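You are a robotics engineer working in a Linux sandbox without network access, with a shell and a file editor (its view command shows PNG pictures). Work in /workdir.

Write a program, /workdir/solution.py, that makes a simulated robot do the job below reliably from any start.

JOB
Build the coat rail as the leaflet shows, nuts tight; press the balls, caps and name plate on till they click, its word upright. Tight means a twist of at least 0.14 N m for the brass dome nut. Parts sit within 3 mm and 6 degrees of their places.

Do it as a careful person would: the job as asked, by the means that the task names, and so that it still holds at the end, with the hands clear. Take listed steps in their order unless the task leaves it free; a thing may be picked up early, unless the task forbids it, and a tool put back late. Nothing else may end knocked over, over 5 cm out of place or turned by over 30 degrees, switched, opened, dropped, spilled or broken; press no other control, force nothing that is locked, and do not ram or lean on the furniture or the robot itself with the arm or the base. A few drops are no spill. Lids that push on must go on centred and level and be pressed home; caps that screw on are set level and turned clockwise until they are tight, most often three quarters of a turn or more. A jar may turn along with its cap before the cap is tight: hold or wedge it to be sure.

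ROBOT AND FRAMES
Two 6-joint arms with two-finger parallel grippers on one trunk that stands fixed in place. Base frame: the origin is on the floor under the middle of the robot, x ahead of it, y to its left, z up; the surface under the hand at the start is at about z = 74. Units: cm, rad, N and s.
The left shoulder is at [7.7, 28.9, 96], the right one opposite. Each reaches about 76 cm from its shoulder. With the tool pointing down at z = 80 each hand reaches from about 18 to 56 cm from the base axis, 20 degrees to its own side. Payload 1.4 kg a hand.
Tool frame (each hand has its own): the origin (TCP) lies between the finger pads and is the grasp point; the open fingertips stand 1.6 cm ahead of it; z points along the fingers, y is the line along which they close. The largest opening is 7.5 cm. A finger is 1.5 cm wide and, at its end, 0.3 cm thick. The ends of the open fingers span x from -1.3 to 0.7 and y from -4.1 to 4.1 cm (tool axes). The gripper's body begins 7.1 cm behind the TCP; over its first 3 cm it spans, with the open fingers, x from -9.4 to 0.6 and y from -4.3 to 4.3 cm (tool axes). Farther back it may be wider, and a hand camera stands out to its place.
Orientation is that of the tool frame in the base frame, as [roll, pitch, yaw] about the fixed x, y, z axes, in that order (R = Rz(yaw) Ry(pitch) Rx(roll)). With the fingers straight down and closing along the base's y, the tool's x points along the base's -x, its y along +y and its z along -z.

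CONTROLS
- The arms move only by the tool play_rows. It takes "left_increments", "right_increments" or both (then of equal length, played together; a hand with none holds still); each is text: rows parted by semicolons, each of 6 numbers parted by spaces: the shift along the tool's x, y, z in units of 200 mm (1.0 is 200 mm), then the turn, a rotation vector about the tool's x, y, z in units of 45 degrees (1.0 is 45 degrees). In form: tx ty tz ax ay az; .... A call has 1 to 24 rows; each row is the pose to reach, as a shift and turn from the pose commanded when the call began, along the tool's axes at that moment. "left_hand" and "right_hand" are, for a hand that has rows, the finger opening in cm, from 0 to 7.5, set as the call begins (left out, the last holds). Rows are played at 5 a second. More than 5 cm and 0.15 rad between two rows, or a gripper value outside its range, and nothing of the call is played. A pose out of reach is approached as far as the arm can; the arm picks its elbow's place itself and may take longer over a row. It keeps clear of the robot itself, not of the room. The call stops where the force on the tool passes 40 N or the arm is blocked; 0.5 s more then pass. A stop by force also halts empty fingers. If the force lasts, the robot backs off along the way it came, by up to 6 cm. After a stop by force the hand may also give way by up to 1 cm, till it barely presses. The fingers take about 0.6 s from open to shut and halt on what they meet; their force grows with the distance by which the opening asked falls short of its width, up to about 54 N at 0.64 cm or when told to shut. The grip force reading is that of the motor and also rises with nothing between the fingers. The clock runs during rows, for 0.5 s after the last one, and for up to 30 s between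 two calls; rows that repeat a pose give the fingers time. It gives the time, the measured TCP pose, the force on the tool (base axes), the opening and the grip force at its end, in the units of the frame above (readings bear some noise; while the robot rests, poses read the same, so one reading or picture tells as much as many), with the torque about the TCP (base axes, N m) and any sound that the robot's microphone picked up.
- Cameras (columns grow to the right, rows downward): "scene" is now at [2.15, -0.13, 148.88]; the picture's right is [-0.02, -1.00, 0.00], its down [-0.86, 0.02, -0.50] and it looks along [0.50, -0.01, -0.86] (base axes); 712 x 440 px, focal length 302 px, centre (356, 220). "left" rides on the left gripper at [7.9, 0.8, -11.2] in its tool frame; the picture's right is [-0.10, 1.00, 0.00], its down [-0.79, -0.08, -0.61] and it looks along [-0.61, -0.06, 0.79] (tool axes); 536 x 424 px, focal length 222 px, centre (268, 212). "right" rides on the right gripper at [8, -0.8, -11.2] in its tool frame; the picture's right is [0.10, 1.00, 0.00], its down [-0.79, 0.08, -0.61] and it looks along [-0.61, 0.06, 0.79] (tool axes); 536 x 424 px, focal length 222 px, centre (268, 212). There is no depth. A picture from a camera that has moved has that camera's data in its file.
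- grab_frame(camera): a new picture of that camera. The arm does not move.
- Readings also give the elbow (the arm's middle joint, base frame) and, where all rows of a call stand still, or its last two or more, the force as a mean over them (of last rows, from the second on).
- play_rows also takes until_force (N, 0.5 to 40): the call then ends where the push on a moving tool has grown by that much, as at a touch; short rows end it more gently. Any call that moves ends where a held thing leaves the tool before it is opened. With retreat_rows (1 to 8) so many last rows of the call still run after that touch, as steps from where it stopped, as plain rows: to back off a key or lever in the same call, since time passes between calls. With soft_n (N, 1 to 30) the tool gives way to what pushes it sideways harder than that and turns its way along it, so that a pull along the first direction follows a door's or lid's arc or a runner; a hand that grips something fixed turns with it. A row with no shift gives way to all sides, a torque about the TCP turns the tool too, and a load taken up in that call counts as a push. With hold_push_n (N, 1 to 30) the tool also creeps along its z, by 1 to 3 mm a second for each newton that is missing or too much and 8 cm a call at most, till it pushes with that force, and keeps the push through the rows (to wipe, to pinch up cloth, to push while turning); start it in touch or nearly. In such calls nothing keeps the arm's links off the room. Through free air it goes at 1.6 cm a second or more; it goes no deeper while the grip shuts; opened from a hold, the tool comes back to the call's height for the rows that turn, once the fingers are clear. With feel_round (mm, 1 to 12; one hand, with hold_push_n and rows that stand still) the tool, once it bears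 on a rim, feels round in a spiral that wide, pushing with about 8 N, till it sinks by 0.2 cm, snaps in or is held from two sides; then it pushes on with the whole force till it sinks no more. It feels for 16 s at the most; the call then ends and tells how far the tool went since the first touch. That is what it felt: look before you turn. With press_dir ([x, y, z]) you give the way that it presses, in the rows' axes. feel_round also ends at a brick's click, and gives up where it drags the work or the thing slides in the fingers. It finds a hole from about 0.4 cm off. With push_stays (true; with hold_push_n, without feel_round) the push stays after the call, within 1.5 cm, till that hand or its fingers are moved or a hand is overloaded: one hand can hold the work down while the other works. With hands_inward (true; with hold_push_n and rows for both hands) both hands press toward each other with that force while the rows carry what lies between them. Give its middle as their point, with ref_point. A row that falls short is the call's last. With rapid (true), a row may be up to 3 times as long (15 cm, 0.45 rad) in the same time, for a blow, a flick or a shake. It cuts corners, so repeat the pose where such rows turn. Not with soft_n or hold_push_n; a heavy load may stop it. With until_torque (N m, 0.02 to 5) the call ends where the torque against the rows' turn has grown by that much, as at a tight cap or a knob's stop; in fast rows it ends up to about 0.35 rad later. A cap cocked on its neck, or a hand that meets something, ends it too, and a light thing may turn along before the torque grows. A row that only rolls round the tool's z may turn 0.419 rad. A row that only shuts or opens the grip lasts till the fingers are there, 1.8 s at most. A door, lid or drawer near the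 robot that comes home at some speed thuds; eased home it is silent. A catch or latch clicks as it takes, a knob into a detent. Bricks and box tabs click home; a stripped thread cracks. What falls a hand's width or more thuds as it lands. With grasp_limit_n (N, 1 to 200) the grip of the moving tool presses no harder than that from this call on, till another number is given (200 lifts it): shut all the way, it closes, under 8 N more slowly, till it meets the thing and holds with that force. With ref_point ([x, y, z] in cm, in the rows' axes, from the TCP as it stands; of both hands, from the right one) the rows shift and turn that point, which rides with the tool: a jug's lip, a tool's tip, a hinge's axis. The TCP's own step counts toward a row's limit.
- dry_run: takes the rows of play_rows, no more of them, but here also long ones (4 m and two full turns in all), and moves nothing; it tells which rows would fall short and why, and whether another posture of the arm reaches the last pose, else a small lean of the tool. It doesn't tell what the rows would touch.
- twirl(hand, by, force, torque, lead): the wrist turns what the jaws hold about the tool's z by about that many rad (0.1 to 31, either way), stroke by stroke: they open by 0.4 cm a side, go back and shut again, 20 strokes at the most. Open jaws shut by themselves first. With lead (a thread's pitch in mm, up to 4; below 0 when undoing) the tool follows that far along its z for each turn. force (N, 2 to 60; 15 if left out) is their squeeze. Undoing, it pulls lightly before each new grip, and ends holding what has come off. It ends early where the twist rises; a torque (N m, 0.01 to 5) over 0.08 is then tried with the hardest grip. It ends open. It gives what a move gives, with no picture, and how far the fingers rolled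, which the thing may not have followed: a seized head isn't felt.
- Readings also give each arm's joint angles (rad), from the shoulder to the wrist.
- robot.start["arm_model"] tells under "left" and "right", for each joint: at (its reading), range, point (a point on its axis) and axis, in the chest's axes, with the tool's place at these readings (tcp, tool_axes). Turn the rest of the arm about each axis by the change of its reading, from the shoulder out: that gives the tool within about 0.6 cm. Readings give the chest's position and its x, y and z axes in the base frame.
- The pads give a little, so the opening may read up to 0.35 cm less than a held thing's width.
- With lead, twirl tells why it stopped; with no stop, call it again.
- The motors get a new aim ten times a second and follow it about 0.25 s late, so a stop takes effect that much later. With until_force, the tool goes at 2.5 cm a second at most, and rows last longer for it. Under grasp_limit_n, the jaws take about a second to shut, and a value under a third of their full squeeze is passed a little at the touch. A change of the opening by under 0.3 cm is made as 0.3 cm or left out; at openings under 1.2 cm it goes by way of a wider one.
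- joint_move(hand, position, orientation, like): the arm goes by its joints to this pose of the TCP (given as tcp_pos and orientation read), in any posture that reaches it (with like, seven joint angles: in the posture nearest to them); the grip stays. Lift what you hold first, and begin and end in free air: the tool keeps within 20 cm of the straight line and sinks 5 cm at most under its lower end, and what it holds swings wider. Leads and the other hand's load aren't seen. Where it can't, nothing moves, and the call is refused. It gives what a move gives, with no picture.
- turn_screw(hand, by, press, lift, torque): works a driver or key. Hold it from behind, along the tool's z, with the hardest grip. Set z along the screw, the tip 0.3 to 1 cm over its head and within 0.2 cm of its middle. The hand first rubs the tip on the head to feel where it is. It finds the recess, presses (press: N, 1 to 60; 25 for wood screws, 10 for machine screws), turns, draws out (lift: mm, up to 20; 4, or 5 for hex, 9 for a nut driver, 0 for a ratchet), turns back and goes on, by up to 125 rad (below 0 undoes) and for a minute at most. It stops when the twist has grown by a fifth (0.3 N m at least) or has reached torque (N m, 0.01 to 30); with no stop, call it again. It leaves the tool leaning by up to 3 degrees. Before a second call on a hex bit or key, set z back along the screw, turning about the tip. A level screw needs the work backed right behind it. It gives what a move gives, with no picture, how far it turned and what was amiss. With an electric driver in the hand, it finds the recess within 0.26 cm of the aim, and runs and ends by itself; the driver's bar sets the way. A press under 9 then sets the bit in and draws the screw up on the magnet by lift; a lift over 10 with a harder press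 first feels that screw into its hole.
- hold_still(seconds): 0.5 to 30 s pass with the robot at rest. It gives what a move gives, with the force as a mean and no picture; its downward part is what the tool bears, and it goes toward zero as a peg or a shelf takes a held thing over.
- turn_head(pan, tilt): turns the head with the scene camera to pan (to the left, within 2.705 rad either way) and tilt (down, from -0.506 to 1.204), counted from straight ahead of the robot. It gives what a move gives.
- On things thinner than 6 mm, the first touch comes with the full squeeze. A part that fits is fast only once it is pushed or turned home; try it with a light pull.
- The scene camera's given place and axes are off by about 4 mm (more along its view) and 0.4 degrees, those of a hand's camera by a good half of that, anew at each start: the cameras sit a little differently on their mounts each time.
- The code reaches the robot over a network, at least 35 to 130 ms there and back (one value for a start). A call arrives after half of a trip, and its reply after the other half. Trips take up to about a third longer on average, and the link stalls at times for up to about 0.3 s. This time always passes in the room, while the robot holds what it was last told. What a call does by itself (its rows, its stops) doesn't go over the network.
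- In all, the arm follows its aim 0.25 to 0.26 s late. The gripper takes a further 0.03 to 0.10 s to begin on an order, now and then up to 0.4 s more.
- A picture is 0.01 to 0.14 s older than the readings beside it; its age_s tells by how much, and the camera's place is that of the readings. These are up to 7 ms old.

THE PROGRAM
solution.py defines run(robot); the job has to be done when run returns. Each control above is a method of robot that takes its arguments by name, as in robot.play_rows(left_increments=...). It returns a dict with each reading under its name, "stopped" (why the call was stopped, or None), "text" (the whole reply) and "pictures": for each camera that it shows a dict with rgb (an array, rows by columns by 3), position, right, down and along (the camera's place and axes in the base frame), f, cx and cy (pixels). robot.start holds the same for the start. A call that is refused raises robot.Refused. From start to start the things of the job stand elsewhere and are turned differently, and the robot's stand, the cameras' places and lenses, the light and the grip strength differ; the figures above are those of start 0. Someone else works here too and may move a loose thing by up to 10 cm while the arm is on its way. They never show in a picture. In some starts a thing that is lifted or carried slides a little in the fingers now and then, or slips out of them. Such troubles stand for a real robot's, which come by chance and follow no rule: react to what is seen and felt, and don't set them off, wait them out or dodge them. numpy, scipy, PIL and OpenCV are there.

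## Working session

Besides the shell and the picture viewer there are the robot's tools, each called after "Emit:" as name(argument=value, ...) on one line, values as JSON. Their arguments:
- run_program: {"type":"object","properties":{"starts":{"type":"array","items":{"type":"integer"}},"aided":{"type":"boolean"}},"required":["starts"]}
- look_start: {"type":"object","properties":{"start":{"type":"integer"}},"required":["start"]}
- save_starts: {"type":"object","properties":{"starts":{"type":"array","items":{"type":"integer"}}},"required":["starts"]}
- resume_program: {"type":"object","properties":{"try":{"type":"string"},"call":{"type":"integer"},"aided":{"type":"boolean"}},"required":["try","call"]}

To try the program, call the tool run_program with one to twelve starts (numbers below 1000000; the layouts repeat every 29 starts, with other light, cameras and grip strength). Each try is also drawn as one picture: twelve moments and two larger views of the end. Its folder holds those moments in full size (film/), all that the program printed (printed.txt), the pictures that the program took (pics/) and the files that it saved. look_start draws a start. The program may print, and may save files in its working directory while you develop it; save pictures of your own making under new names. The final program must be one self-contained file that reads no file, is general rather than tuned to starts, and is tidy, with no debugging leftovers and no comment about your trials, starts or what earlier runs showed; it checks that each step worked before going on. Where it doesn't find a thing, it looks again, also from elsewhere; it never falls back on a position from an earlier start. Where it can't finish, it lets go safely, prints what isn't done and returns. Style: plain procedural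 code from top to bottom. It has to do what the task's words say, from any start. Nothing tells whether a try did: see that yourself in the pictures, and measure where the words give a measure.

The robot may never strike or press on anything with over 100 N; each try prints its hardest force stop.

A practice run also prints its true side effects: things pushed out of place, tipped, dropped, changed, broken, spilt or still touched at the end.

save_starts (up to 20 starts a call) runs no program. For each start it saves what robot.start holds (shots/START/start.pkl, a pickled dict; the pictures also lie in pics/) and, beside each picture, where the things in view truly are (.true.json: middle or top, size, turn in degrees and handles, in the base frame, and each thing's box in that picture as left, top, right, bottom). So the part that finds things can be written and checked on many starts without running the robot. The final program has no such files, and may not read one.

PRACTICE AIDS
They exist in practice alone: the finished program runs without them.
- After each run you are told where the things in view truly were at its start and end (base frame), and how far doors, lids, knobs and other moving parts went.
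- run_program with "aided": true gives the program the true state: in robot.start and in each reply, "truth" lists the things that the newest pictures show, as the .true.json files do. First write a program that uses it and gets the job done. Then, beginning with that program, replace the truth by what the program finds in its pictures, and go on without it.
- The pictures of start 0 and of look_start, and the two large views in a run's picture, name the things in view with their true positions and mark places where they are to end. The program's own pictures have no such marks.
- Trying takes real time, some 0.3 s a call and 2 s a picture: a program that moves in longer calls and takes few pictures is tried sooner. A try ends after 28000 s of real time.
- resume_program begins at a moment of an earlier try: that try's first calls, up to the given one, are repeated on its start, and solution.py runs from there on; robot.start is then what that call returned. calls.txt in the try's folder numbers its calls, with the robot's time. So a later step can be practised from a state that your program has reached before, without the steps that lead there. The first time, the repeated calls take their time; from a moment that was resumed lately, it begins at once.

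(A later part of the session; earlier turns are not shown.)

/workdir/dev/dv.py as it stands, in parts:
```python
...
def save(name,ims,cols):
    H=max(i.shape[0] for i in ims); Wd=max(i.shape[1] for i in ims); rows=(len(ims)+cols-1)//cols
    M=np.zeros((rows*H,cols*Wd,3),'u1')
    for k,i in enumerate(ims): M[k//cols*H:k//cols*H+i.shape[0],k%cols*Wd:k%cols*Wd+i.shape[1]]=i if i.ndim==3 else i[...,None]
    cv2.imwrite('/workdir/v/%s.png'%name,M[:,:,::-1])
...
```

```bash
cd /workdir; for d in runs/05[34]_start*; do echo -n "$(basename $d) $(stat -c %y $d | cut -c12-19) $(tail -1 $d/calls.txt | cut -d' ' -f1) | "; done; echo; for d in runs/*_start*; do s=${d##*start}; m=$((s%29)); if [ $m = 15 ] || [ $m = 25 ]; then echo "$d layout $m $(wc -l < $d/printed.txt) lines"; fi; done; sed -n 645,825p solution.py; sed -n 1345,1486p solution.py; cat dev/d_head.py | head -80
```

```text
053_start612 06:16:54 1487 | 053_start613 06:15:14 1517 | 053_start614 06:12:32 1450 | 053_start615 06:11:31 1428 | 053_start616 06:16:30 1522 | 053_start617 06:14:20 1511 | 053_start618 07:12:40 2667 | 053_start619 06:43:15 2157 | 053_start620 06:17:50 1600 | 053_start621 06:09:04 1347 | 053_start622 06:20:12 1665 | 053_start623 06:15:53 1523 | 054_start624 09:17:44 4206 | 054_start625 08:16:11 1589 | 054_start626 08:12:50 1402 | 054_start627 08:17:32 1493 | 054_start628 08:17:17 1547 | 054_start629 09:21:30 2888 | 054_start630 08:19:03 1598 | 054_start631 08:22:54 1724 | 054_start632 08:14:40 1468 | 054_start633 08:14:19 1451 | 054_start634 08:30:14 1841 | 054_start635 08:13:25 1504 | 
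runs/021_start15 layout 15 0 lines
runs/028_start15 layout 15 1 lines
runs/029_start25 layout 25 1 lines
runs/037_start15 layout 15 3 lines
runs/038_start141 layout 25 1 lines
runs/049_start305 layout 15 1 lines
runs/051_start605 layout 25 1 lines
runs/052_start605 layout 25 0 lines
runs/054_start624 layout 15 1 lines
runs/054_start634 layout 25 1 lines

# The back plates as the leaflet sets them on the rail, from the left.
PLATES = ("red", "yellow", "green", "blue")


def ramp(x, low, high):
    return np.clip((x - low) / (high - low), 0, 1)


def table_pixels(view):
    """The colours that a picture shows where the table top is likely to lie bare."""
    if view.camera == "scene":
        points = level_grid(pose([52, 12, TABLE]), 18, 55, 0.7)
    else:
        points = open_table(level_grid(pose(view.pose[:3, 3] * [1, 1, 0] + [5, 0, TABLE]), 20, 45, 0.7).reshape(-1, 3))
    pixels = project(view, points)
    return sample(view.rgb, pixels)[sample(unhidden(view), pixels, cv2.INTER_NEAREST) > 0] + 0.5


def usual_colour(views):
    """The colour that the table top mostly has in a camera's pictures."""
    rgb = np.concatenate([table_pixels(view) for view in views])
    return np.median(rgb / rgb[:, 1:2], 0) * np.median(rgb[:, 1])


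def table_colour(view):
    """The picture's colour of the grey table top, which is near the one usual for its camera."""
    shares = table_pixels(view) / W.greys[view.camera]
    top = shares.max(1)
    shares = shares[(top - shares.min(1) < 0.22 * top) & (top > 0.55) & (top < 1.5)]
    return W.greys[view.camera] * np.median(np.r_[shares, np.ones((9, 3))], 0)


def balanced(view):
    """The picture with white as neutral and the table's brightness as 1.  A saturated channel counts as the brightest."""
    colours = (view.rgb / (table_colour(view) * [1.075, 1.03, 1])).astype(np.float32)
    return np.where(view.rgb > 250, np.maximum(np.maximum(colours[..., :1], colours[..., 1:2]), colours[..., 2:]), colours)


def likeness(kind, rgb):
    """How well balanced colours suit a material, from 0 to 1."""
    hue, strength, value = np.moveaxis(cv2.cvtColor(rgb.reshape(1, -1, 3), cv2.COLOR_RGB2HSV).reshape(rgb.shape), -1, 0)
    if kind == "table":
        return ramp(strength, 0.2, 0.14) * ramp(np.abs(value - 1), 0.35, 0.25) * ramp(rgb[..., 2] - rgb[..., 0], 0, 0.03)
    if kind in ("ball", "name"):
        return ramp(strength, 0.2, 0.1) * ramp(value, 1.15, 1.4)
    if kind == "china":
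        warm = ramp(rgb[..., 0] - rgb[..., 2], -0.01, 0.04) * ramp(value, 0.55, 0.8)
        return ramp(strength, 0.3, 0.2) * np.maximum(warm, ramp(value, 1.15, 1.4))
    if kind == "warm":
        return ramp(strength, 0.45, 0.35) * ramp(rgb[..., 0] - rgb[..., 2], -0.01, 0.03)
    if kind == "steel":
        return ramp(strength, 0.3, 0.18) * ramp(value, 0.3, 0.5)
    if kind == "hook":
        return ramp(value, 0.7, 0.35) * ramp(strength * value, 0.2, 0.12)
    middle, width, least = {"wood": (31, 6, 0.12), "nut": (44, 10, 0.2), "cap": (18, 9, 0.3), "red": (0, 12, 0.25),
                            "yellow": (44, 8, 0.25), "green": (126, 40, 0.2), "blue": (217, 25, 0.3)}[kind]
    return ramp(np.abs((hue - middle + 180) % 360 - 180), width + 1.5, width - 1.5) * ramp(strength, least, least + 0.1)


# -------------------------------------------------------- fitting outlines

def contour(view, shape, t, spacing=2.0):
    """Spots on a shape's outline: its own points there, their pixels and the outward normals.

    Corners with a fourth number 0 mark an edge that does not show."""
    points, normals, edges = [shape[0][:0]], [np.zeros((0, 2))], []
    for piece in shape:
        pixels = project(view, apply(t, piece[:, :3]))
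        if pixels.min() < -300 or pixels.max() > 1000:
            continue
        order = cv2.convexHull(pixels.astype(np.float32), returnPoints=False)[:, 0]
        order = np.r_[order, order[0]]
        sides = np.diff(pixels[order], axis=0)
        ends = np.r_[0, np.cumsum(np.hypot(*sides.T) + 1e-9)]
        at = np.arange(0.5, ends[-1] / spacing) * spacing
        k = np.searchsorted(ends, at) - 1
        share = ((at - ends[k]) / (ends[k + 1] - ends[k]))[:, None]
        outward = unit(sides @ [[0, -1], [1, 0]])
        points.append(piece[order[k]] * (1 - share) + piece[order[k + 1]] * share)
        normals.append(outward[k])
        edges.append((outward, (outward * pixels[order[:-1]]).sum(1)))
    points, normals = np.concatenate(points), np.concatenate(normals)
    pixels = project(view, apply(t, points[:, :3]))
    keep = sample(view.free, pixels, cv2.INTER_NEAREST) > 0
    if points.shape[1] == 4:
        points, keep = points[:, :3], keep & (points[:, 3] > 0.15)
    for outward, limit in edges if len(edges) > 1 else []:
        keep &= ((pixels + 0.7 * normals) @ outward.T - limit).max(1) > 0
    return points[keep], pixels[keep], normals[keep]


def paint(view, shape, t, margin=0):
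    """Mask of the pixels that a shape covers."""
    mask = np.zeros(view.rgb.shape[:2], np.uint8)
    for piece in shape:
        pixels = project(view, apply(t, piece))
        if pixels.min() > -900:
            cv2.fillConvexPoly(mask, cv2.convexHull(np.round(pixels).astype(np.int32)), 1)
    return cv2.dilate(mask, np.ones((2 * margin + 1,) * 2, np.uint8))


def prepare(view):
    """Adds the balanced colours, and the mask of what the robot leaves free."""
    view.colours = balanced(view)
    view.free = np.pad(np.ones(np.subtract(view.rgb.shape[:2], 6), np.uint8), 3)
    if view.camera != "scene":
        view.free &= 1 - paint(view, finger_shape(view.gap), view.tool, 3)
    else:
        cube = slab(4.5, 4.5, -4.5, 4.5, 4)
        links = [np.r_[cube + a, cube + b] for joints in view.arms for a, b in zip(joints, joints[1:])]
        view.free &= 1 - paint(view, links, np.eye(4), 4)
    return view


def edge_scores(view, material, pixels, normals, reach):
    """How much each offset along the normals looks like the material's border, from 0 to 1."""
    n = int(2 * reach)
    colours = sample(view.colours, pixels[:, None] + np.arange(-n - 6, n + 7)[:, None] / 2 * normals[:, None])
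    tones = colours @ np.array([[0.3, 1.2, -1.5], [0.4, 0, 3], [0.3, -1.2, -1.5]], np.float32)
    step = np.linalg.norm(tones[:, 8:-4] - tones[:, 4:-8], axis=-1)
    step = (step / (0.1 + cv2.dilate(step, np.ones((1, 9))))) ** 2
    like = cv2.blur(likeness(material, colours), (3, 1))
    inside, outside = like[:, 2:-10], like[:, 10:-2]
    return np.arange(-n, n + 1) / 2, step * np.clip(0.25 + 0.75 * inside - 0.5 * outside, 0, 1).astype(np.float32)


def fit(views, models, t, spread, reaches=(6, 3, 2.5), axes=np.eye(3), slack=0.002):
    """Moves a pose till its models' outlines lie on the pictures' edges.

    models lists (material, shape); spread is how far the pose may be off along
    and about the axes.  The first joint's backlash lets each picture be off by
    the angle slack; the angle found is noted as its swivel.  Returns the pose and
    how well it fits in each picture."""
    middle = apply(t, np.concatenate([piece[:, :3] for _, shape in models for piece in shape]).mean(0))
    stiffness = np.r_[spread, np.full(len(views), slack + 1e-6)] ** -2.0
    x = np.zeros(len(stiffness))

    def moved(swivel=0.0, pivot=np.zeros(3)):
        own = pose(middle + axes @ x[:3], turn(axes @ x[3:6])) @ shifted(t, -middle)
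        return pose(pivot, rot(2, -swivel)) @ shifted(own, -pivot)

    for reach in reaches:
        slopes, scores, owners = [], [], []
        for i, view in enumerate(views):
            pivot = arm_base(view.camera) if view.camera in SIDE else np.zeros(3)
            now = moved(x[6 + i], pivot)
            for material, shape in models:
                points, pixels, normals = contour(view, shape, now)
                if len(points):
                    points = apply(now, points)
                    depth = (points - view.pose[:3, 3]) @ view.pose[:3, 2]
                    slope = np.c_[normals * view.f, -((pixels - view.centre) * normals).sum(1)]
                    slope = slope @ view.pose[:3, :3].T / depth[:, None]
                    swivel = np.outer(np.cross(slope, points - pivot)[:, 2], np.eye(len(views))[i])
                    slopes.append(np.c_[slope @ axes, np.cross(points - middle, slope) @ axes, swivel])
                    offsets, score = edge_scores(view, material, pixels, normals, reach)
                    scores.append(score)
                    owners += [i] * len(score)
        if not slopes:
            return t, np.zeros(len(views))
        slopes, scores, change = np.concatenate(slopes), np.concatenate(scores), 0 * x
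        for blur in np.geomspace(reach / 2, max(reach / 6, 0.7), 10):
            weights = scores * np.exp(-0.5 * ((offsets - (slopes @ change)[:, None]) / blur) ** 2) / blur
            change = np.linalg.solve(slopes.T * weights.sum(1) @ slopes + np.diag(stiffness),
                                     slopes.T @ (weights @ offsets) - stiffness * x)
        x = x + change
    for view, swivel in zip(views, x[6:]):
        view.swivel = swivel
    found = sample(scores, np.c_[2 * (slopes @ change - offsets[0]), np.arange(len(scores))])
    return moved(), np.bincount(owners, found, len(views)) / (np.bincount(owners, minlength=len(views)) + 5)


# ---------------------------------------------------- the table's fixtures

def box_kernel(half, yaw, step, rim=1.0):
    """Weights that give the mean over a turned rectangle, less that over a rim round it."""
    n = int((np.hypot(*half) + 1.5 * rim) / step)
    out = (np.abs(np.moveaxis(np.mgrid[-n:n + 1, -n:n + 1], 0, -1) * step @ rot(2, yaw)[:2, :2]) - half).max(-1)
    inside = ramp(out, step / 2, -step / 2)
    around = ramp(out, rim + step / 2, rim - step / 2) - inside
    centre = np.linalg.solve(across.sum(0), (across @ centres[..., None]).sum(0))[:, 0]
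    axes = Rotation.from_matrix(poses[:, :3, :3]).mean(weights).as_matrix()
    return pose(centre - axes[:, 2], axes), quality


def locate_overturned(views, middle):
    """The pose of a name plate that lies on its face or on an edge, and how sure that is."""
    sights = [(view, likeness_map(view, "warm")) for view in views]
    place = np.r_[middle[:2], floor_under("name", middle)]
    tries = [match(sights, "name", resting("name", rot(2, yaw) @ rest, place), 2.5)
             for rest in RESTS["name"][1:3] for yaw in np.radians(np.arange(0, 180, 10))]
    t = max(tries, key=lambda pair: pair[0])[1]
    t = fit(views, [("warm", SHAPES["name"])], t, [0.4, 0.4, 0.2, 1e-4, 1e-4, 0.12], (8, 5, 3, 2.5))[0]
    middle = apply(t, MIDDLE["name"])

    def lettered(way):
        facing = ramp(unit(np.array([view.pose[:3, 3] for view in views]) - middle) @ way[:3, 2], 0.1, 0.4)
        return facing @ (find_word(views, way)[1] - 0.45)

    t = max((t, pose(middle, rot(2, np.pi)) @ shifted(t, -middle)), key=lettered)
    return t, np.array([match([sight], "name", t, 0.2)[0] for sight in sights])


def outline(part):
    overturned = part.kind == "name" and part.pose[2, 2] < 0.4
    return [("warm" if overturned else "china" if part.kind in ("ball", "name") else material(part), SHAPES[part.kind])]


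def tilted(kind, middle, axis):
    """The poses of a round part with this middle and axis; its y axis lies level."""
    x, y, z = np.moveaxis(axis, -1, 0)
    axes = rot(2, np.arctan2(y, x)) @ rot(1, np.arctan2(np.hypot(x, y), z))
    return pose(middle - axes @ MIDDLE[kind], axes)


# Points round a circle, each with a 1 appended, and evenly spread directions from straight up on.
CIRCLE = lathe([(1, 1)], n=48)
DIRECTIONS = rot(2, 2.39996 * np.arange(1200)) @ rot(1, np.arccos(np.linspace(1, -1, 1200))) @ UP


def robust_circles(radii, trust, tolerances):
    """The shifts and sizes of the circles that best suit rows of radii, and what is left of those."""
    left = radii - np.median(radii, -1, keepdims=True)
    for tolerance in tolerances:
        weights = trust / (1 + (left / tolerance) ** 2) + 1e-4
        circles = np.linalg.solve(CIRCLE.T * weights[..., None, :] @ CIRCLE, ((weights * radii) @ CIRCLE)[..., None])[..., 0]
        left = radii - circles @ CIRCLE.T
    return circles, left


def rim(view, name, middle):
    """A round part's outline: its middle, the picture's axes there, and all round its radius and how sure that is."""
    along = unit(middle - view.pose[:3, 3])
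    right = unit(np.cross(view.pose[:3, 1], along))
    across, shift = np.array([right, np.cross(along, right)]), np.zeros(2)
    for reach in (0.5, 0.35, 0.3):
        middle = middle + shift @ across
        pixels, beyond = (project(view, middle + radius * CIRCLE[:, :2] @ across) for radius in (1.05, 1.15))
        scale = 10 * np.linalg.norm(beyond - pixels, axis=1)
        offsets, scores = edge_scores(view, name, pixels, unit(beyond - pixels), np.ceil(2 * reach * scale.mean()) / 2)
        trust = scores.max(1) * sample(view.free, pixels, cv2.INTER_NEAREST)
        peak = np.maximum(scores - 0.6 * scores.max(1, keepdims=True), 0) + 1e-9
        peak *= np.abs(offsets - offsets[scores.argmax(1), None]) < 1.6
        radii = 1.05 + peak @ offsets / peak.sum(1) / scale
        shift = robust_circles(radii, trust, (0.3, 0.15, 0.15))[0][:2]
    return middle, across, radii, trust


def axis_misfit(view, part, middle):
    """For each direction of a round part's axis: how ill its outline suits a picture, and how plainly its hole shows."""
    kind = part.kind
    middle, across, radii, trust = rim(view, outline(part)[0][0], middle)
    sight = middle - view.pose[:3, 3]
    cosines = (DIRECTIONS @ unit(CIRCLE[:, :2] @ across - sight / (sight @ sight)).T)[..., None]
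    radius, height = np.transpose(ROUND[kind])
    widths = (cosines * (height - MIDDLE[kind][2]) + np.sqrt(np.abs(1 - cosines ** 2)) * radius).max(-1)
    model = np.min([np.roll(widths, k, -1) / CIRCLE[k, 0] for k in range(-6, 7)], 0)
    circles, left = robust_circles(radii - model, trust, (0.15, 0.06, 0.04))
    misfit = np.log1p((left / 0.025) ** 2) @ trust + np.minimum((circles[:, 2] / 0.04) ** 2, 20)
    poses = tilted(kind, middle + circles[:, :2] @ across, DIRECTIONS)
    hole, *ring = UNDERSIDES[kind]
    green = view.colours[..., 1].copy()
    inner, outer = (np.sort(sample(green, project(view, apply(poses, lathe(np.c_[pair, [0, 0]], n=8)))))
                    for pair in ((0.35 * hole, 0.7 * hole), ring))
    facing = ramp(DIRECTIONS @ unit(sight), 0.2, 0.45) * sample(view.free, project(view, poses[:, :3, 3]), cv2.INTER_NEAREST)
    return misfit, facing * (np.clip(1 - inner[:, :8].mean(1) / (outer[:, 1] + 0.01), 0, 0.35) - 0.1)


def locate_round(views, part, t):
    """A round part's pose near this one, with the way that it points."""
    kind = part.kind
    middle = apply(fit(views, outline(part), t, [0.3, 0.3, 0.3, 1e-4, 1e-4, 1e-4])[0], MIDDLE[kind])
    misfit, hole = np.sum([axis_misfit(view, part, middle) for view in views], 0)
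    misfit[[0, -1]] *= 0.85
    axis = DIRECTIONS[np.argmin(misfit - 100 * hole)]
    t = tilted(kind, middle, UP if axis[2] > np.cos(0.15) else axis)
    return fit(views, outline(part), t, [0.4, 0.4, 0.4, 1e-4, 1e-4, 1e-4], (7, 4, 2.5))


def locate_long(views, part):
    """The pose of a plate, a hook or an upright name plate, by its outline."""
    kind, middle = part.kind, middle_of(part)
    sights = [(view, likeness_map(view, outline(part)[0][0])) for view in views]
    tries = [match(sights, kind, pose(middle, rot(2, yaw)) @ shifted(part.pose, -middle), 1.25, 0.75)
             for yaw in (0, -0.15, 0.15)]
    if max(score for score, _ in tries) < 0.6:
        tries.append(search(sights, kind, project(views[0], middle), 2.5))
    t = max(tries, key=lambda pair: pair[0])[1]
    still, leaning = (fit(views, outline(part), t, [0.4, 0.4, 0.4, lean, lean, 0.12], (8, 5, 3, 2.5))
                      for lean in (1e-4, 0.04))
    return still if kind == "name" or still[1].mean() > leaning[1].mean() - 0.07 else leaning


def locate_name(views, part):
    """The name plate's pose: by its lettering if that faces up, or else as it lies overturned."""
    middle = middle_of(part)
    flat = pose(middle - MIDDLE["name"], rot(2, np.arctan2(-part.pose[0, 1], part.pose[1, 1])))
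    upright = find_word(views, locate_long(views, SimpleNamespace(kind="name", pose=flat))[0])
    if np.median(upright[1]) > 0.5:
        return upright
    overturned = locate_overturned(views, middle)
    return upright if overturned[0][2, 2] < -0.4 and upright[1].max() > 0.5 else overturned


def locate(views, part):
    """A part's pose in pictures from a hand, and how well it fits each."""
    if part.kind not in ROUND:
        return (locate_name if part.kind == "name" else locate_long)(views, part)
    sights = [(view, likeness_map(view, outline(part)[0][0])) for view in views]
    return locate_round(views, part, match(sights, part.kind, tilted(part.kind, middle_of(part), UP), 1.25, 1.75)[1])


# ------------------------------------------------------------------- grips

# In the tool frame: where the pads meet a part, the fingers' corners, and spheres
# at the gripper's body and camera, which are the first to touch a floor.
PAD = np.array([-0.1, 0, 1.05])
TIPS = np.array([[0.7, 0, 1.6], [-0.9, 0, 1.6], [-1.3, 0, 1.2]])
BULK = np.array([[-9.4, 4.3, -5.5, 0.5], [-9.4, -4.3, -5.5, 0.5], [8.4, 0, -11.6, 2.4]])
# The turns about its own axis that leave a part as it is, clockwise.
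TURNS = {"plate": pose(axes=rot(2, [0, np.pi])), "hook": pose()[None], "name": pose()[None],
         **{kind: pose(axes=rot(2, -np.radians(np.arange(0, 360, 10)))) for kind in ROUND}}


import pickle, time, os, sys, traceback
from scipy.optimize import least_squares, minimize
np.set_printoptions(precision=3, suppress=True, linewidth=200)
D = SimpleNamespace(calls=0, log=None, views=[], rows=[], t0=time.time())


def note(*a):
    if D.log is None:
        D.log = open("log.txt", "a") if "/runs/" in os.getcwd() else sys.stdout
    clock = W.reply["clock"] if hasattr(W, "reply") else 0
    print("[%d %.0f]" % (D.calls, clock), *[("%.3f" % x if isinstance(x, float) else x) for x in a], file=D.log, flush=True)


class _Proxy:
    def __init__(self, robot):
        self._r, self.start, self.Refused = robot, robot.start, robot.Refused

    def __getattr__(self, name):
        f = getattr(self._r, name)

        def call(**k):
            r = f(**k)
            D.calls += 1
            ex = [l for l in r["text"].split("\n") if not l.startswith(("clock", "left_", "right_", "chest", "head pan", "left joints allow", "right joints allow", "taken", "hardest press", "stops so far"))]
            if ex and name != "grab_frame":
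                note("   >>", name, {a: b for a, b in k.items() if "increments" not in a}, ex)
            if r.get("truth"):
                D.truth = r["truth"]
            return r
        return call


_grab = grab


def grab(camera):
    v = _grab(camera)
    v.n = len(D.views)
    v.tag = getattr(D, "tag", "")
    v.truth = getattr(D, "truth", None)
    D.views.append({k: x for k, x in vars(v).items() if k != "rgb"})
    v.errors = D.views[-1]["errors"] = dict(W.errors)
    return v


def desc(t):
    return 'yaw %.0f pitch %.0f' % (np.degrees(np.arctan2(-t[0, 1], t[1, 1])), np.degrees(np.arctan2(-t[2, 0], -t[2, 2])))


def truth(t, kind):
    c = apply(t, MIDDLE[kind])
    T = [a for a in getattr(D, "truth", None) or [] if dict(plate="back", name="name").get(kind, kind) in a["name"]]
    if T:
        a = min(T, key=lambda a: np.linalg.norm(a["centre"] - c))
        note("      truth", a["centre"], "err", (c - a["centre"]).round(2), "yaw", a["yaw"], "tilt", a["tilt"])


def checkpoint(name):
    os.makedirs("ck", exist_ok=True)
    state = {k: x for k, x in vars(W).items() if k not in ("robot", "reply", "mishaps")}
    state["reply"] = {k: x for k, x in W.reply.items() if k != "pictures"}
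    pickle.dump(state, open("ck/%d.pkl" % D.calls, "wb"))
    if name.startswith("done"):
        pickle.dump(D.views, open("views.pkl", "wb"))
    note("CHECKPOINT", name, "call", D.calls, "cpu %.0f real %.0f" % (time.process_time(), time.time() - D.t0))


def restore(robot, run, call):
    near = max(c for c in (int(f[:-4]) for f in os.listdir("/workdir/runs/%s/ck" % run)) if c <= call)
    W.rng, W.whim, W.mirages, W.snapped = np.random.default_rng(0), 0.0, [], False
    vars(W).update(pickle.load(open("/workdir/runs/%s/ck/%d.pkl" % (run, near), "rb")))
    W.robot, W.mishaps = robot, (Trouble, robot.Refused, ValueError, IndexError)
    if "left_tcp_pos" in robot.start:
        was, W.reply = W.reply, robot.start
        for hand in SIDE:
            if near != call or np.abs(np.subtract(was[hand + "_tcp_pos"], W.reply[hand + "_tcp_pos"])).max() > 0.4:
                W.aim[hand] = read_pose(hand)
    D.calls = call
```

```bash
cd /workdir; cat > /tmp/hp.py <<'EOF'
import glob, json, os, sys
import numpy as np, cv2
from PIL import Image
def num(p): return int(os.path.basename(p).split('_')[0])
T=[]
for d,lo,hi in (('runs/054_start624',219,245),('runs/054_start634',86,112)):
    ps=[p for p in sorted(glob.glob(d+'/pics/*.png'),key=num) if lo<num(p)<hi and 'scene' not in p][:3]
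    for p in ps:
        t=np.array(Image.open(p).convert('RGB')); cv2.putText(t,d[-3:]+' '+os.path.basename(p),(3,16),0,0.6,(255,255,0),2); T.append(t)
Image.fromarray(np.vstack([np.hstack(T[i:i+3]) for i in range(0,6,3)])).save('v/a.png')
EOF
python3 /tmp/hp.py
```

```text
(no output)
```

View /workdir/v/a.png

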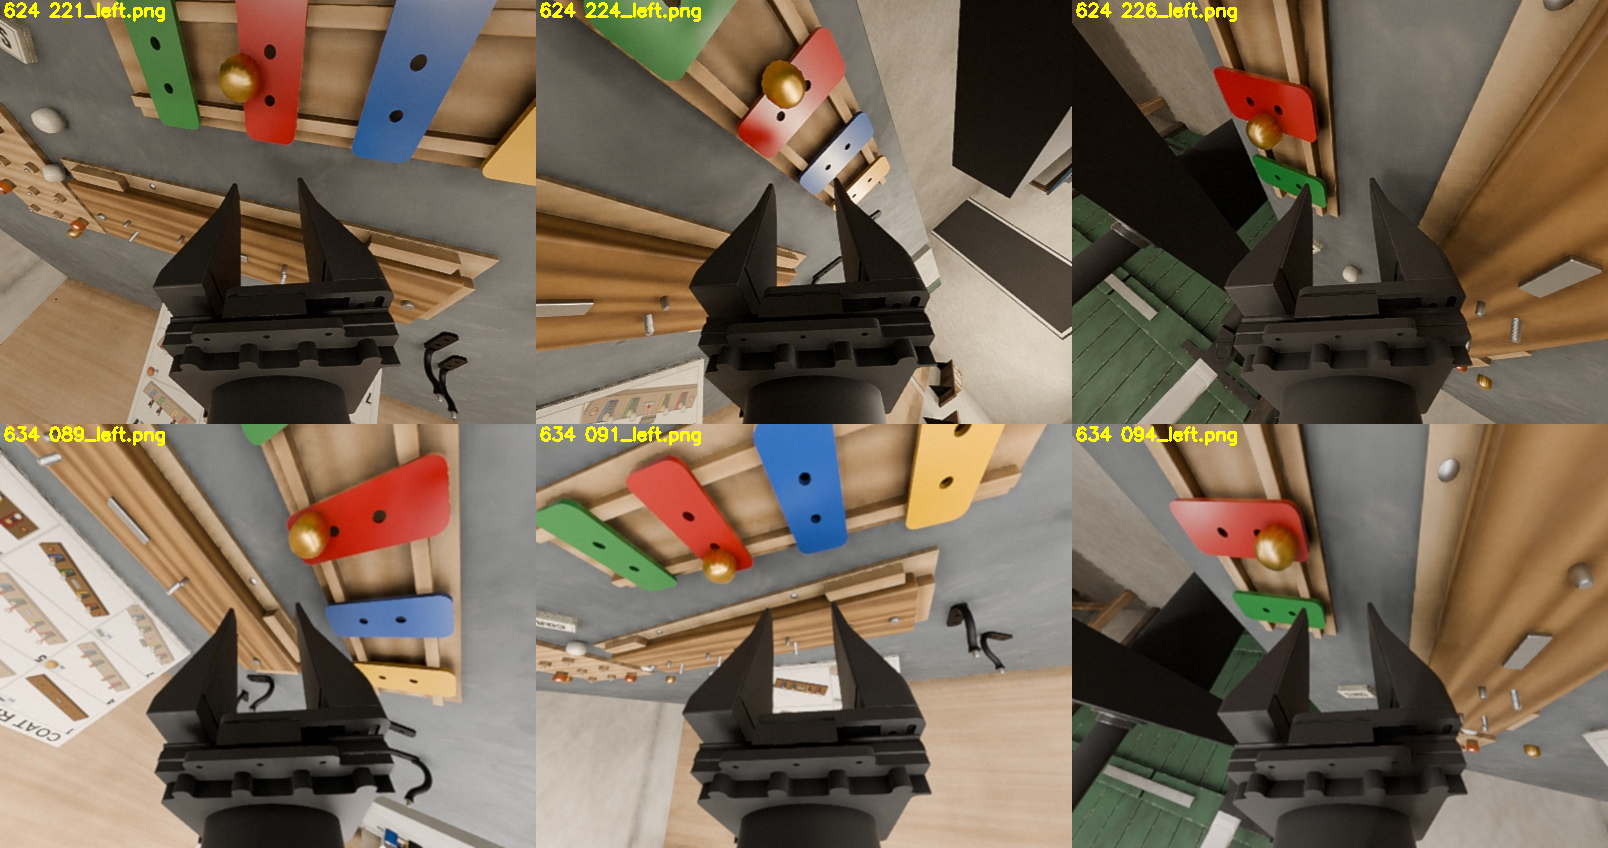

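```bash
cd /workdir; sed -n 319,338p solution.py; sed -n 428,450p solution.py; sed -n 1215,1300p solution.py; for r in 049_start305 038_start141 037_start15; do echo == $r; ls runs/$r | tr '\n' ' '; grep -v ">>" runs/$r/log.txt | sed -n 1,45p | cut -c1-170; done
```

```text
def begin(robot):
    W.robot, W.reply = robot, robot.start
    # A step can fail by a check, by a refused call, or for want of anything to choose from.
    W.mishaps = (Trouble, robot.Refused, ValueError, IndexError, cv2.error)
    W.errors = {hand: np.zeros(17) for hand in SIDE}
    W.aim = {hand: read_pose(hand) for hand in SIDE}
    W.head_error = np.zeros(6)
    # The table's usual colour in each camera.
    W.greys = {}
    W.parts, W.fitted, W.held, W.working = [], [], None, None
    # Whether the part of the present step has gone on, whether it snapped, and where it was last lost.
    W.fast, W.snapped, W.lost = False, False, None
    # What was taken for a part from afar, but was none.
    W.mirages = []
    # After a mishap, choices are varied at random by this whim.
    W.rng, W.whim = np.random.default_rng(0), 0.0


# ------------------------------------------------------------------ shapes
# A shape is a list of convex pieces, each given by its corners.


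def head_pose(view, error):
    return pose(view.given[:3, 3] + error[:3], turn(error[3:]) @ view.given[:3, :3])


def grab(camera):
    """A new picture with its camera's true pose."""
    picture = W.robot.grab_frame(camera=camera)["pictures"][camera]
    view = SimpleNamespace(camera=camera, rgb=picture["rgb"], f=picture["f"], swivel=0.0,
                           centre=np.array([picture["cx"], picture["cy"]]) - 0.5)
    if camera == "scene":
        axes = Rotation.from_matrix(np.c_[picture["right"], picture["down"], picture["along"]])
        view.given = pose(picture["position"], axes.as_matrix())
        view.pose = head_pose(view, W.head_error)
        view.arms = [[arm_base(hand), W.reply[hand + "_elbow"], *apply(tool(hand), HAND_CORNERS)] for hand in SIDE]
    else:
        view.q, view.gap = motors(camera), gap(camera)
        view.tool = true_pose(camera, view.q)
        view.pose = view.tool @ mount(camera)
    return view




def look_round(hand, point, count, overhead=False):
    views = []
    for t in viewpoints(hand, point, count, overhead):
        travel(hand, t, 4)
        views.append(prepare(grab(hand)))
    return views


def look_from_head():
    park()
    return prepare(grab("scene"))


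def calibration_tour(hand):
    """Poses of all kinds from which a hand's camera sees the fixtures."""
    spots = [apply(W.rail, [-2, y * SIDE[hand], 0]) for y in (15, 5, -5)]
    spots += [W.rack[:3, 3], apply(W.rack, [0, 9, 0])] if hand == "left" else [W.board[:3, 3]] * 2
    boxes, poses, n, rng = obstacles(), [], 500, W.rng
    for k, roll in enumerate(np.linspace(-1.7, 1.7, 16)):
        spot = spots[3 * k % 5]
        outward = np.arctan2(*(spot - arm_base(hand))[1::-1])
        axes = pointing(outward, rng.uniform(-0.3, 0.8, n), rng.uniform(-0.35, 0.35, n)) @ rot(2, roll)
        camera = pose(axes=axes) @ MOUNT[hand]
        ray = unit(camera[:, :3, 2] - 0.5 * camera[:, :3, 1])
        t = pose(spot + rng.normal(size=(n, 3)) * [2, 2, 0] - ray * rng.uniform(19, 28, (n, 1)) - camera[:, :3, 3], axes)
        t = t[in_reach(hand, t, 0.1) & (t[:, 2, 3] > 84) & (ray[:, 2] < -0.7)][:40]
        poses += list(t[clearance(t, hand_balls(7.5) + [0, 0, 0, 2.5], boxes) > 1.9][:1]) if len(t) else []
    return poses


def survey():
    """Finds the fixtures and the parts with the head, which then stays as it is.  Returns its picture."""
    for pan, tilt in ((0.25, 1.0), (0.1, 1.05), (0.4, 0.95), (0.25, 1.15), (0.2, 0.85)):
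        W.robot.turn_head(pan=pan, tilt=tilt)
        W.reply = W.robot.hold_still(seconds=0.5)
        view = grab("scene")
        W.greys["scene"] = usual_colour([view])
        try:
            find_fixtures(prepare(view))
        except Trouble:
            continue
        W.parts = find_parts(view)
        return view
    raise Trouble("the rail, the rack or the peg board is not to be seen")


def calibrate():
    """Finds the errors of the arms and the head, and with them the true places of the fixtures."""
    for hand in SIDE:
        play(hand, joint_path(hand, np.array([motors(hand), motors_for(hand, parking(hand))]), 4.5, 0.14))
    views = [survey()]
    for _ in range(3):
        for hand in SIDE:
            for t in calibration_tour(hand):
                try:
                    travel(hand, t)
                    views.append(grab(hand))
                except Trouble:
                    lift(hand, 3)
        if adjust_bundle(views):
            find_fixtures(views[0])
            W.parts = find_parts(views[0])
            for hand in SIDE:
                W.greys[hand] = usual_colour([view for view in views if view.camera == hand])
            near = [prepare(view) for view in views[1::2]]
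            W.rail = fit(near, landmarks(0, 30), W.rail, [0.5, 0.5, 0.15, 1e-3, 1e-3, 0.02], (10, 6, 4, 2.5), slack=5e-4)[0]
            return
    raise Trouble("the arms could not be calibrated")


# ------------------------------------------------- measuring a part closely

# The name plate's lettering, a sign to the millimetre.
WORD = np.pad([[".+#".index(sign) for sign in row] for row in """
.++++....++#++...+++#+..++#++++..+##+.
+#####..+#####+..+####+.+#####++#####+
##++##+.###+##+..+####+.+####+.+##+###
##..+#+.##+.+##..+####+...##+..+#+.+##
##..+#+.##+.+##..+#+##+...##+..+##+...
##..+++.##+.+##..##++##...##+..+###+..
##......##+.+##..##++##...##+...+###+.
##......##+.+##..##.+##...##+....+###.
##..+...##+.+##..##..##...##+.....+###
##..##+.##+.+##..##..##...##+..+++.+##
== 049_start305
calls.txt ck film film.png log.txt pics printed.txt rows.pkl solution.py views.pkl [72 110] bundle 256 [(27, np.float64(0.01)), (26, np.float64(0.0)), (59, np.float64(0.0))] [61 26 12 17 38 55 33 30 46 25 19  5 24 16 13 13  9  8  3  4 18 17 26 11 23 34 
[72 110] greys {'scene': array([116.807, 120.5  , 120.5  ]), 'left': array([144.527, 146.5  , 151.096]), 'right': array([139.819, 135.5  , 133.863])}
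[72 110] rail [0.167 0.274 0.056] -0.001 [0.472 0.563 0.465 0.31  0.438 0.509 0.517 0.545 0.223 0.287 0.441 0.022 0.428 0.411 0.471 0.467]
[72 110] CHECKPOINT calibrated call 72 cpu 21 real 191
[80 142] examine right ball [57.163 -1.597 75.01 ] -> [56.948 -1.622 74.883] tilt 0 yaw 0 [0.417 0.22  0.574]
[80 142] plan right staged 2.675 3.700 yaw 50 pitch 30 [2.2]
[82 146]    over [ 0.069 -0.109  0.019] 0.360
[86 150]    down [ 0.045  0.038 -0.003] [-2.1 -1.1 -0.2]
[87 151]    shut 2.050 2.200
[89 153]    held [-0.008 -0.006 -0.02 ] [-0.  0.  0.] [0.221] 2.050
[89 153]    put [ 48. -34.  74.] tilt 0 0 2.513 2.513 0.000
[92 159]    lower 0.200 [-0.076  0.042  0.246] [-0.4  0.6  0.3]
[93 160]    lower 0.400 [0.007 0.04  0.043] [-0.4 -0.6 -0.4]
[94 161]    lower 0.600 [-0.007 -0.009 -0.065] [-0.2  0.6  3.4]
[95 162]    lower 0.800 [ 0.055  0.08  -0.135] [-2.  -0.5  9.5]
[95 162]    landed [ 0.054  0.085 -0.135] [-2.2 -0.9  8.5]
[106 186] examine left nut [53.77  11.179 74.85 ] -> [53.541 11.352 75.03 ] tilt 0 yaw -0 [0.651 0.624 0.624]
[106 186] plan left staged 2.587 3.640 yaw -90 pitch 20 [2.14]
[108 191]    over [0.219 0.287 0.02 ] 0.648
[110 193]    down [-0.037  0.059  0.098] [-2.7  0.6  0. ]
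[111 194]    shut 2.050 2.140
[113 196]    held [-0.029 -0.011 -0.013] [ 0.    -0.001  0.   ] [0.613] 2.050
[113 196]    put [30. 63. 74.] tilt 0 0 2.513 2.513 0.000
[117 204]    lower 0.200 [ 0.122 -0.045  0.283] [-2.  -1.4  3.6]
[118 205]    lower 0.400 [ 0.112 -0.035  0.243] [-1.5 -2.3  7.2]
[118 205]    landed [ 0.112 -0.027  0.243] [-1.9 -2.4  7.3]
[129 234] examine left red [25.2   24.223 75.7  ] -> [25.278 24.206 75.758] tilt 0 yaw 0 [0.48  0.508 0.407]
[129 234] ASIDE nut [25.288 22.639 76.801]
[135 244] examine left nut [25.288 22.639 76.801] -> [25.212 22.412 76.645] tilt 77 yaw -107 [0.428 0.256 0.279]
[135 244]    neighbour ball [22.585 23.706 75.633] 0.396 [0.06  0.159 0.09 ]
[143 265] examine right nut [25.212 22.412 76.645] -> [25.262 22.684 76.733] tilt 0 yaw -0 [0.387 0.371 0.367]
[143 265] plan right staged 2.675 3.640 yaw 110 pitch 30 [2.14]
[145 268]    over [-0.048  0.003 -0.006] 0.435
[147 270]    down [-0.023 -0.002  0.062] [1.9 3.5 0. ]
[148 272]    shut 2.050 2.140
[150 273]    held [-0.01  -0.016  0.098] [ 0.    -0.002  0.   ] [0.424] 2.050
[150 273]    put [ 48. -45.  74.] tilt 0 0 2.513 2.513 0.000
[154 283]    lower 0.200 [-0.092  0.006  0.113] [-0.2  0.6  0.2]
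[155 284]    lower 0.400 [0.056 0.068 0.008] [-0.8  0.6  0.7]
[156 285]    lower 0.600 [ 0.057  0.019 -0.023] [-2.   1.1  4.6]
[156 285]    landed [ 0.07   0.015 -0.019] [-2.4  1.   4.3]
[166 301] examine left red [25.278 24.206 75.758] -> [25.286 24.188 75.752] tilt 0 yaw 0 [0.704 0.656 0.353]
[166 301]  red [25.286 24.188 75.752]
[166 301] plan left direct 1.046 4.860 yaw 0 pitch -10 [3.36]
[172 311]    rail [-0.003  0.035 -0.035] -0.000 [0.397 0.423 0.52 ] [-1.199 -2.019  3.307]
== 038_start141
calls.txt ck film film.png log.txt pics printed.txt rows.pkl solution.py views.pkl [67 98] bundle 309 [(43, np.float64(-0.0)), (29, np.float64(0.01)), (66, np.float64(0.01))] [67 26 46 13 42 47 35 34 54 31 28 32 38  7 37 16 49 24 12 47 41 47 32 48 38 77
[67 98] rail [0.093 0.203 0.061] -0.001 [0.499 0.556 0.524 0.421 0.426 0.485 0.476 0.592 0.48  0.46  0.428 0.469 0.482 0.492 0.5  ]
[67 98] CHECKPOINT calibrated call 67 cpu 26 real 198
[75 142] examine left red [37.398 28.592 75.7  ] -> [37.266 28.658 75.692] tilt 0 yaw 173 [0.549 0.454 0.336]
[75 142]       truth [37.2, 28.7, 75.7] err [ 0.07 -0.04 -0.01] yaw -96.000 tilt 0
[75 142]    neighbour nut [39.795 27.997 76.717] 0.962 [0.413 0.313 0.187]
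[75 142]    neighbour nut [39.353 24.108 75.189] 0.550 [0.172 0.096 0.137]
[75 142] ASIDE nut [39.795 27.997 76.717]
[81 152] examine left nut [39.795 27.997 76.717] -> [39.784 28.08  76.677] tilt 55 yaw 7 [0.25  0.345 0.266]
[81 152]       truth [39.5, 28.0, 76.7] err [ 0.28  0.08 -0.02] yaw 69.000 tilt 0
[81 152] plan left staged 2.911 3.640 yaw 7 pitch -5 [2.14]
[83 155]    over [ 0.021  0.06  -0.002] 0.406
[85 157]    down [-0.049 -0.013  0.03 ] [ 1.   1.2 -0.2]
[86 159]    shut 2.090 2.140
[88 160]    held [-0.066  0.018  0.082] [-0.001 -0.01  -0.   ] [0.299] 2.090
[88 160]    put [55. 54. 74.] tilt 0 0.000 2.575 0.000
[91 166]    lower 0.200 [0.385 0.223 0.618] [-1.7  0.   3.5]
[92 167]    lower 0.400 [0.511 0.234 0.564] [-1.4 -1.3  4.6]
[93 168]    lower 0.600 [0.657 0.276 0.569] [-2.1 -0.8  5.4]
[93 168]    landed [0.611 0.26  0.543] [-1.7 -1.5  5.3]
[102 182] examine left red [37.266 28.658 75.692] -> [37.231 28.753 75.748] tilt 0 yaw 174 [0.717 0.486 0.579]
[102 182]       truth [37.2, 28.7, 75.7] err [0.03 0.05 0.05] yaw -96.000 tilt 0
[102 182]    neighbour nut [37.031 25.321 76.096] 0.398 [0.141 0.021 0.122]
[102 182]    neighbour ball [38.505 28.417 74.485] 0.368 [0.03  0.121 0.062]
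[102 182]  red [37.231 28.753 75.748]
[102 182] plan left direct 0.118 4.860 yaw -6 pitch 10 [3.36]
[108 192]    rail [0.037 0.093 0.09 ] 0.002 [0.374 0.497 0.462] [-0.261 -0.647 -0.068]
[110 195]    over [ 0.081 -0.07  -0.063] 0.735
[112 197]    down [-0.015 -0.061  0.002] [-1.6  0.7 -0.1]
[113 199]    shut 3.300 3.360
[115 200]    held [-0.005 -0.03  -0.035] [ 0.003  0.003 -0.   ] [0.683] 3.300
[119 205]    held [-0.023 -0.029 -0.025] [-0.002 -0.016 -0.006] [0.666] 3.300
[119 205]    hover [-0.06   0.142  2.932 -0.061  0.131  2.874] [ 0.02  -0.119 -0.039] 0.432 yaw 0 pitch 9
[121 206]    held [-0.005 -0.032 -0.016] [-0.001 -0.015 -0.005] [0.639] 3.300
[121 206]    hover [-0.176  0.051  2.204 -0.176  0.06   2.195] [ 0.034 -0.144  0.03 ] 0.446 yaw 0 pitch 11
[123 207]    held [-0.006 -0.034 -0.015] [-0.001 -0.015 -0.004] [0.653] 3.300
[123 207]    hover [-0.073 -0.003  2.195 -0.073  0.001  2.19 ] [ 0.011 -0.185 -0.021] 0.429 yaw 0 pitch 11
[125 208]    held [-0.005 -0.033 -0.019] [-0.001 -0.014 -0.004] [0.666] 3.300
[125 208]    hover [ 0.026 -0.029  2.023  0.026 -0.025  2.028] [-0.009 -0.2   -0.036] 0.405 yaw 0 pitch 11
[125 208] CHECKPOINT hover plate 0 call 125 cpu 42 real 334
[126 209]    lower 0.200 [ 0.067 -0.027  1.736] [ 0.3  0.  -1.1]
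[127 210]    lower 0.400 [ 0.077 -0.026  1.576] [ 0.2 -0.5  0.2]
[128 210]    lower 0.600 [ 0.167 -0.067  1.396] [-0.1 -0.2  0.2]
[129 211]    lower 0.800 [ 0.137 -0.047  1.096] [ 2.4  0.4 -0.7]
[130 212]    lower 1.000 [ 0.045 -0.035  0.855] [ 0.8  0.3 -0.7]
== 037_start15
calls.txt ck film film.png log.txt pics printed.txt rows.pkl solution.py views.pkl [72 104] bundle 221 [(19, np.float64(0.0)), (21, np.float64(-0.0)), (48, np.float64(0.02))] [31 34 10 25 48 50 30 27 39 30 15 28 23  5 28 12  9  8  2 15 13 16 25  8 16 32
[72 104] rail [0.119 0.25  0.078] -0.002 [0.511 0.606 0.461 0.378 0.472 0.525 0.561 0.543 0.367 0.407 0.531 0.    0.499 0.472 0.507 0.526]
[72 104] CHECKPOINT calibrated call 72 cpu 20 real 157
[80 135] examine right ball [57.129 -1.544 75.01 ] -> [57.047 -1.567 74.966] tilt 0 yaw -0 [0.535 0.328 0.626]
[80 135]       truth [57.0, -1.6, 75.0] err [ 0.05  0.03 -0.03] yaw 63.000 tilt 0
[80 135] plan right staged 2.675 3.700 yaw 60 pitch 30 [2.2]
[82 139]    over [-0.001  0.004  0.002] 0.009
[82 139] TROUBLE in gather a ball has moved
[91 160] examine left nut [53.834 11.342 74.85 ] -> [53.645 11.323 74.935] tilt 0 yaw 0 [0.621 0.545 0.573]
[91 160]       truth [53.7, 11.3, 74.9] err [-0.06  0.02  0.03] yaw -41.000 tilt 0
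[91 160] plan left staged 2.587 3.640 yaw 30 pitch 20 [2.14]
[93 163]    over [-0.041 -0.128  0.001] 0.621
[96 166]    down [ 0.049 -0.016 -0.066] [-1.7  1.4 -0.7]
[97 167]    shut 2.050 2.140
[99 168]    held [-0.028 -0.02  -0.021] [-0.    -0.001 -0.   ] [0.586] 2.050
[99 168]    put [24.5 60.  74. ] tilt 0 0.000 2.513 0.000
[103 177]    lower 0.200 [-0.13  -0.077  0.262] [ 0.2 -0.5  0.8]
[104 178]    lower 0.400 [-0.08  -0.074  0.163] [-1.2 -2.4  6.1]
[104 178]    landed [-0.076 -0.075  0.164] [-1.7 -2.2  5.7]
[115 205] examine left red [25.435 24.125 75.7  ] -> [25.323 24.285 75.807] tilt 0 yaw 0 [0.596 0.432 0.492]
[115 205]       truth [25.3, 24.3, 75.7] err [ 0.02 -0.01  0.11] yaw -90.000 tilt 0
[115 205]    neighbour ball [22.773 23.797 77.696] 0.375 [0.148 0.068 0.047]
[115 205] ASIDE nut [25.308 22.745 76.428]
[121 212] examine left nut [25.308 22.745 76.428] -> [25.294 22.72  76.814] tilt 0 yaw 0 [0.329 0.315 0.368]
[121 212]       truth [25.3, 22.8, 76.7] err [-0.01 -0.08  0.11] yaw 148.000 tilt 0
[121 212]    neighbour nut [25.854 21.543 74.217] 0.556 [0.419 0.108 0.024]
[121 212]    neighbour nut [28.094 20.184 75.761] 0.518 [0.137 0.069 0.223]
[128 229] examine right nut [25.294 22.72  76.814] -> [25.282 22.64  76.681] tilt 0 yaw -0 [0.334 0.33  0.363]
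[128 229]       truth [25.3, 22.8, 76.7] err [-0.02 -0.16 -0.02] yaw 148.000 tilt 0
[128 229] plan right staged 2.675 3.640 yaw 110 pitch 30 [2.14]
[130 231]    over [-0.048  0.034  0.035] 0.430
[132 233]    down [-0.024 -0.017 -0.095] [0.2 0.3 0.6]
[133 234]    shut 2.050 2.140
[135 236]    held [ 0.013 -0.001  0.07 ] [ 0.     0.003 -0.   ] [0.516] 2.050
[135 236]    put [ 33.5 -51.   74. ] tilt 0 0.000 2.513 0.000
[139 246]    lower 0.200 [0.19  0.028 0.288] [0.5 0.7 0.3]
[140 247]    lower 0.400 [0.131 0.02  0.091] [-0.5  0.4 -0.8]
[141 248]    lower 0.600 [0.122 0.011 0.04 ] [-1.5  1.2  5.5]
[141 248]    landed [0.123 0.014 0.039] [-1.9  1.4  5.6]
[151 265] examine left red [25.323 24.285 75.807] -> [25.301 24.284 75.774] tilt 0 yaw 0 [0.247 0.608 0.656]
[151 265]       truth [25.3, 24.3, 75.7] err [ 0.   -0.02  0.07] yaw -90.000 tilt 0
[151 265] plan left direct 1.040 4.860 yaw 0 pitch -10 [3.36]
[157 274]    rail [ 0.026  0.082 -0.001] 0.001 [0.338 0.398 0.404] [-0.319 -1.252  0.857]
[159 277]    over [-0.028 -0.047  0.002] 0.760
[161 279]    down [-0.016  0.005  0.068] [-0.2  0.4  0.8]
```

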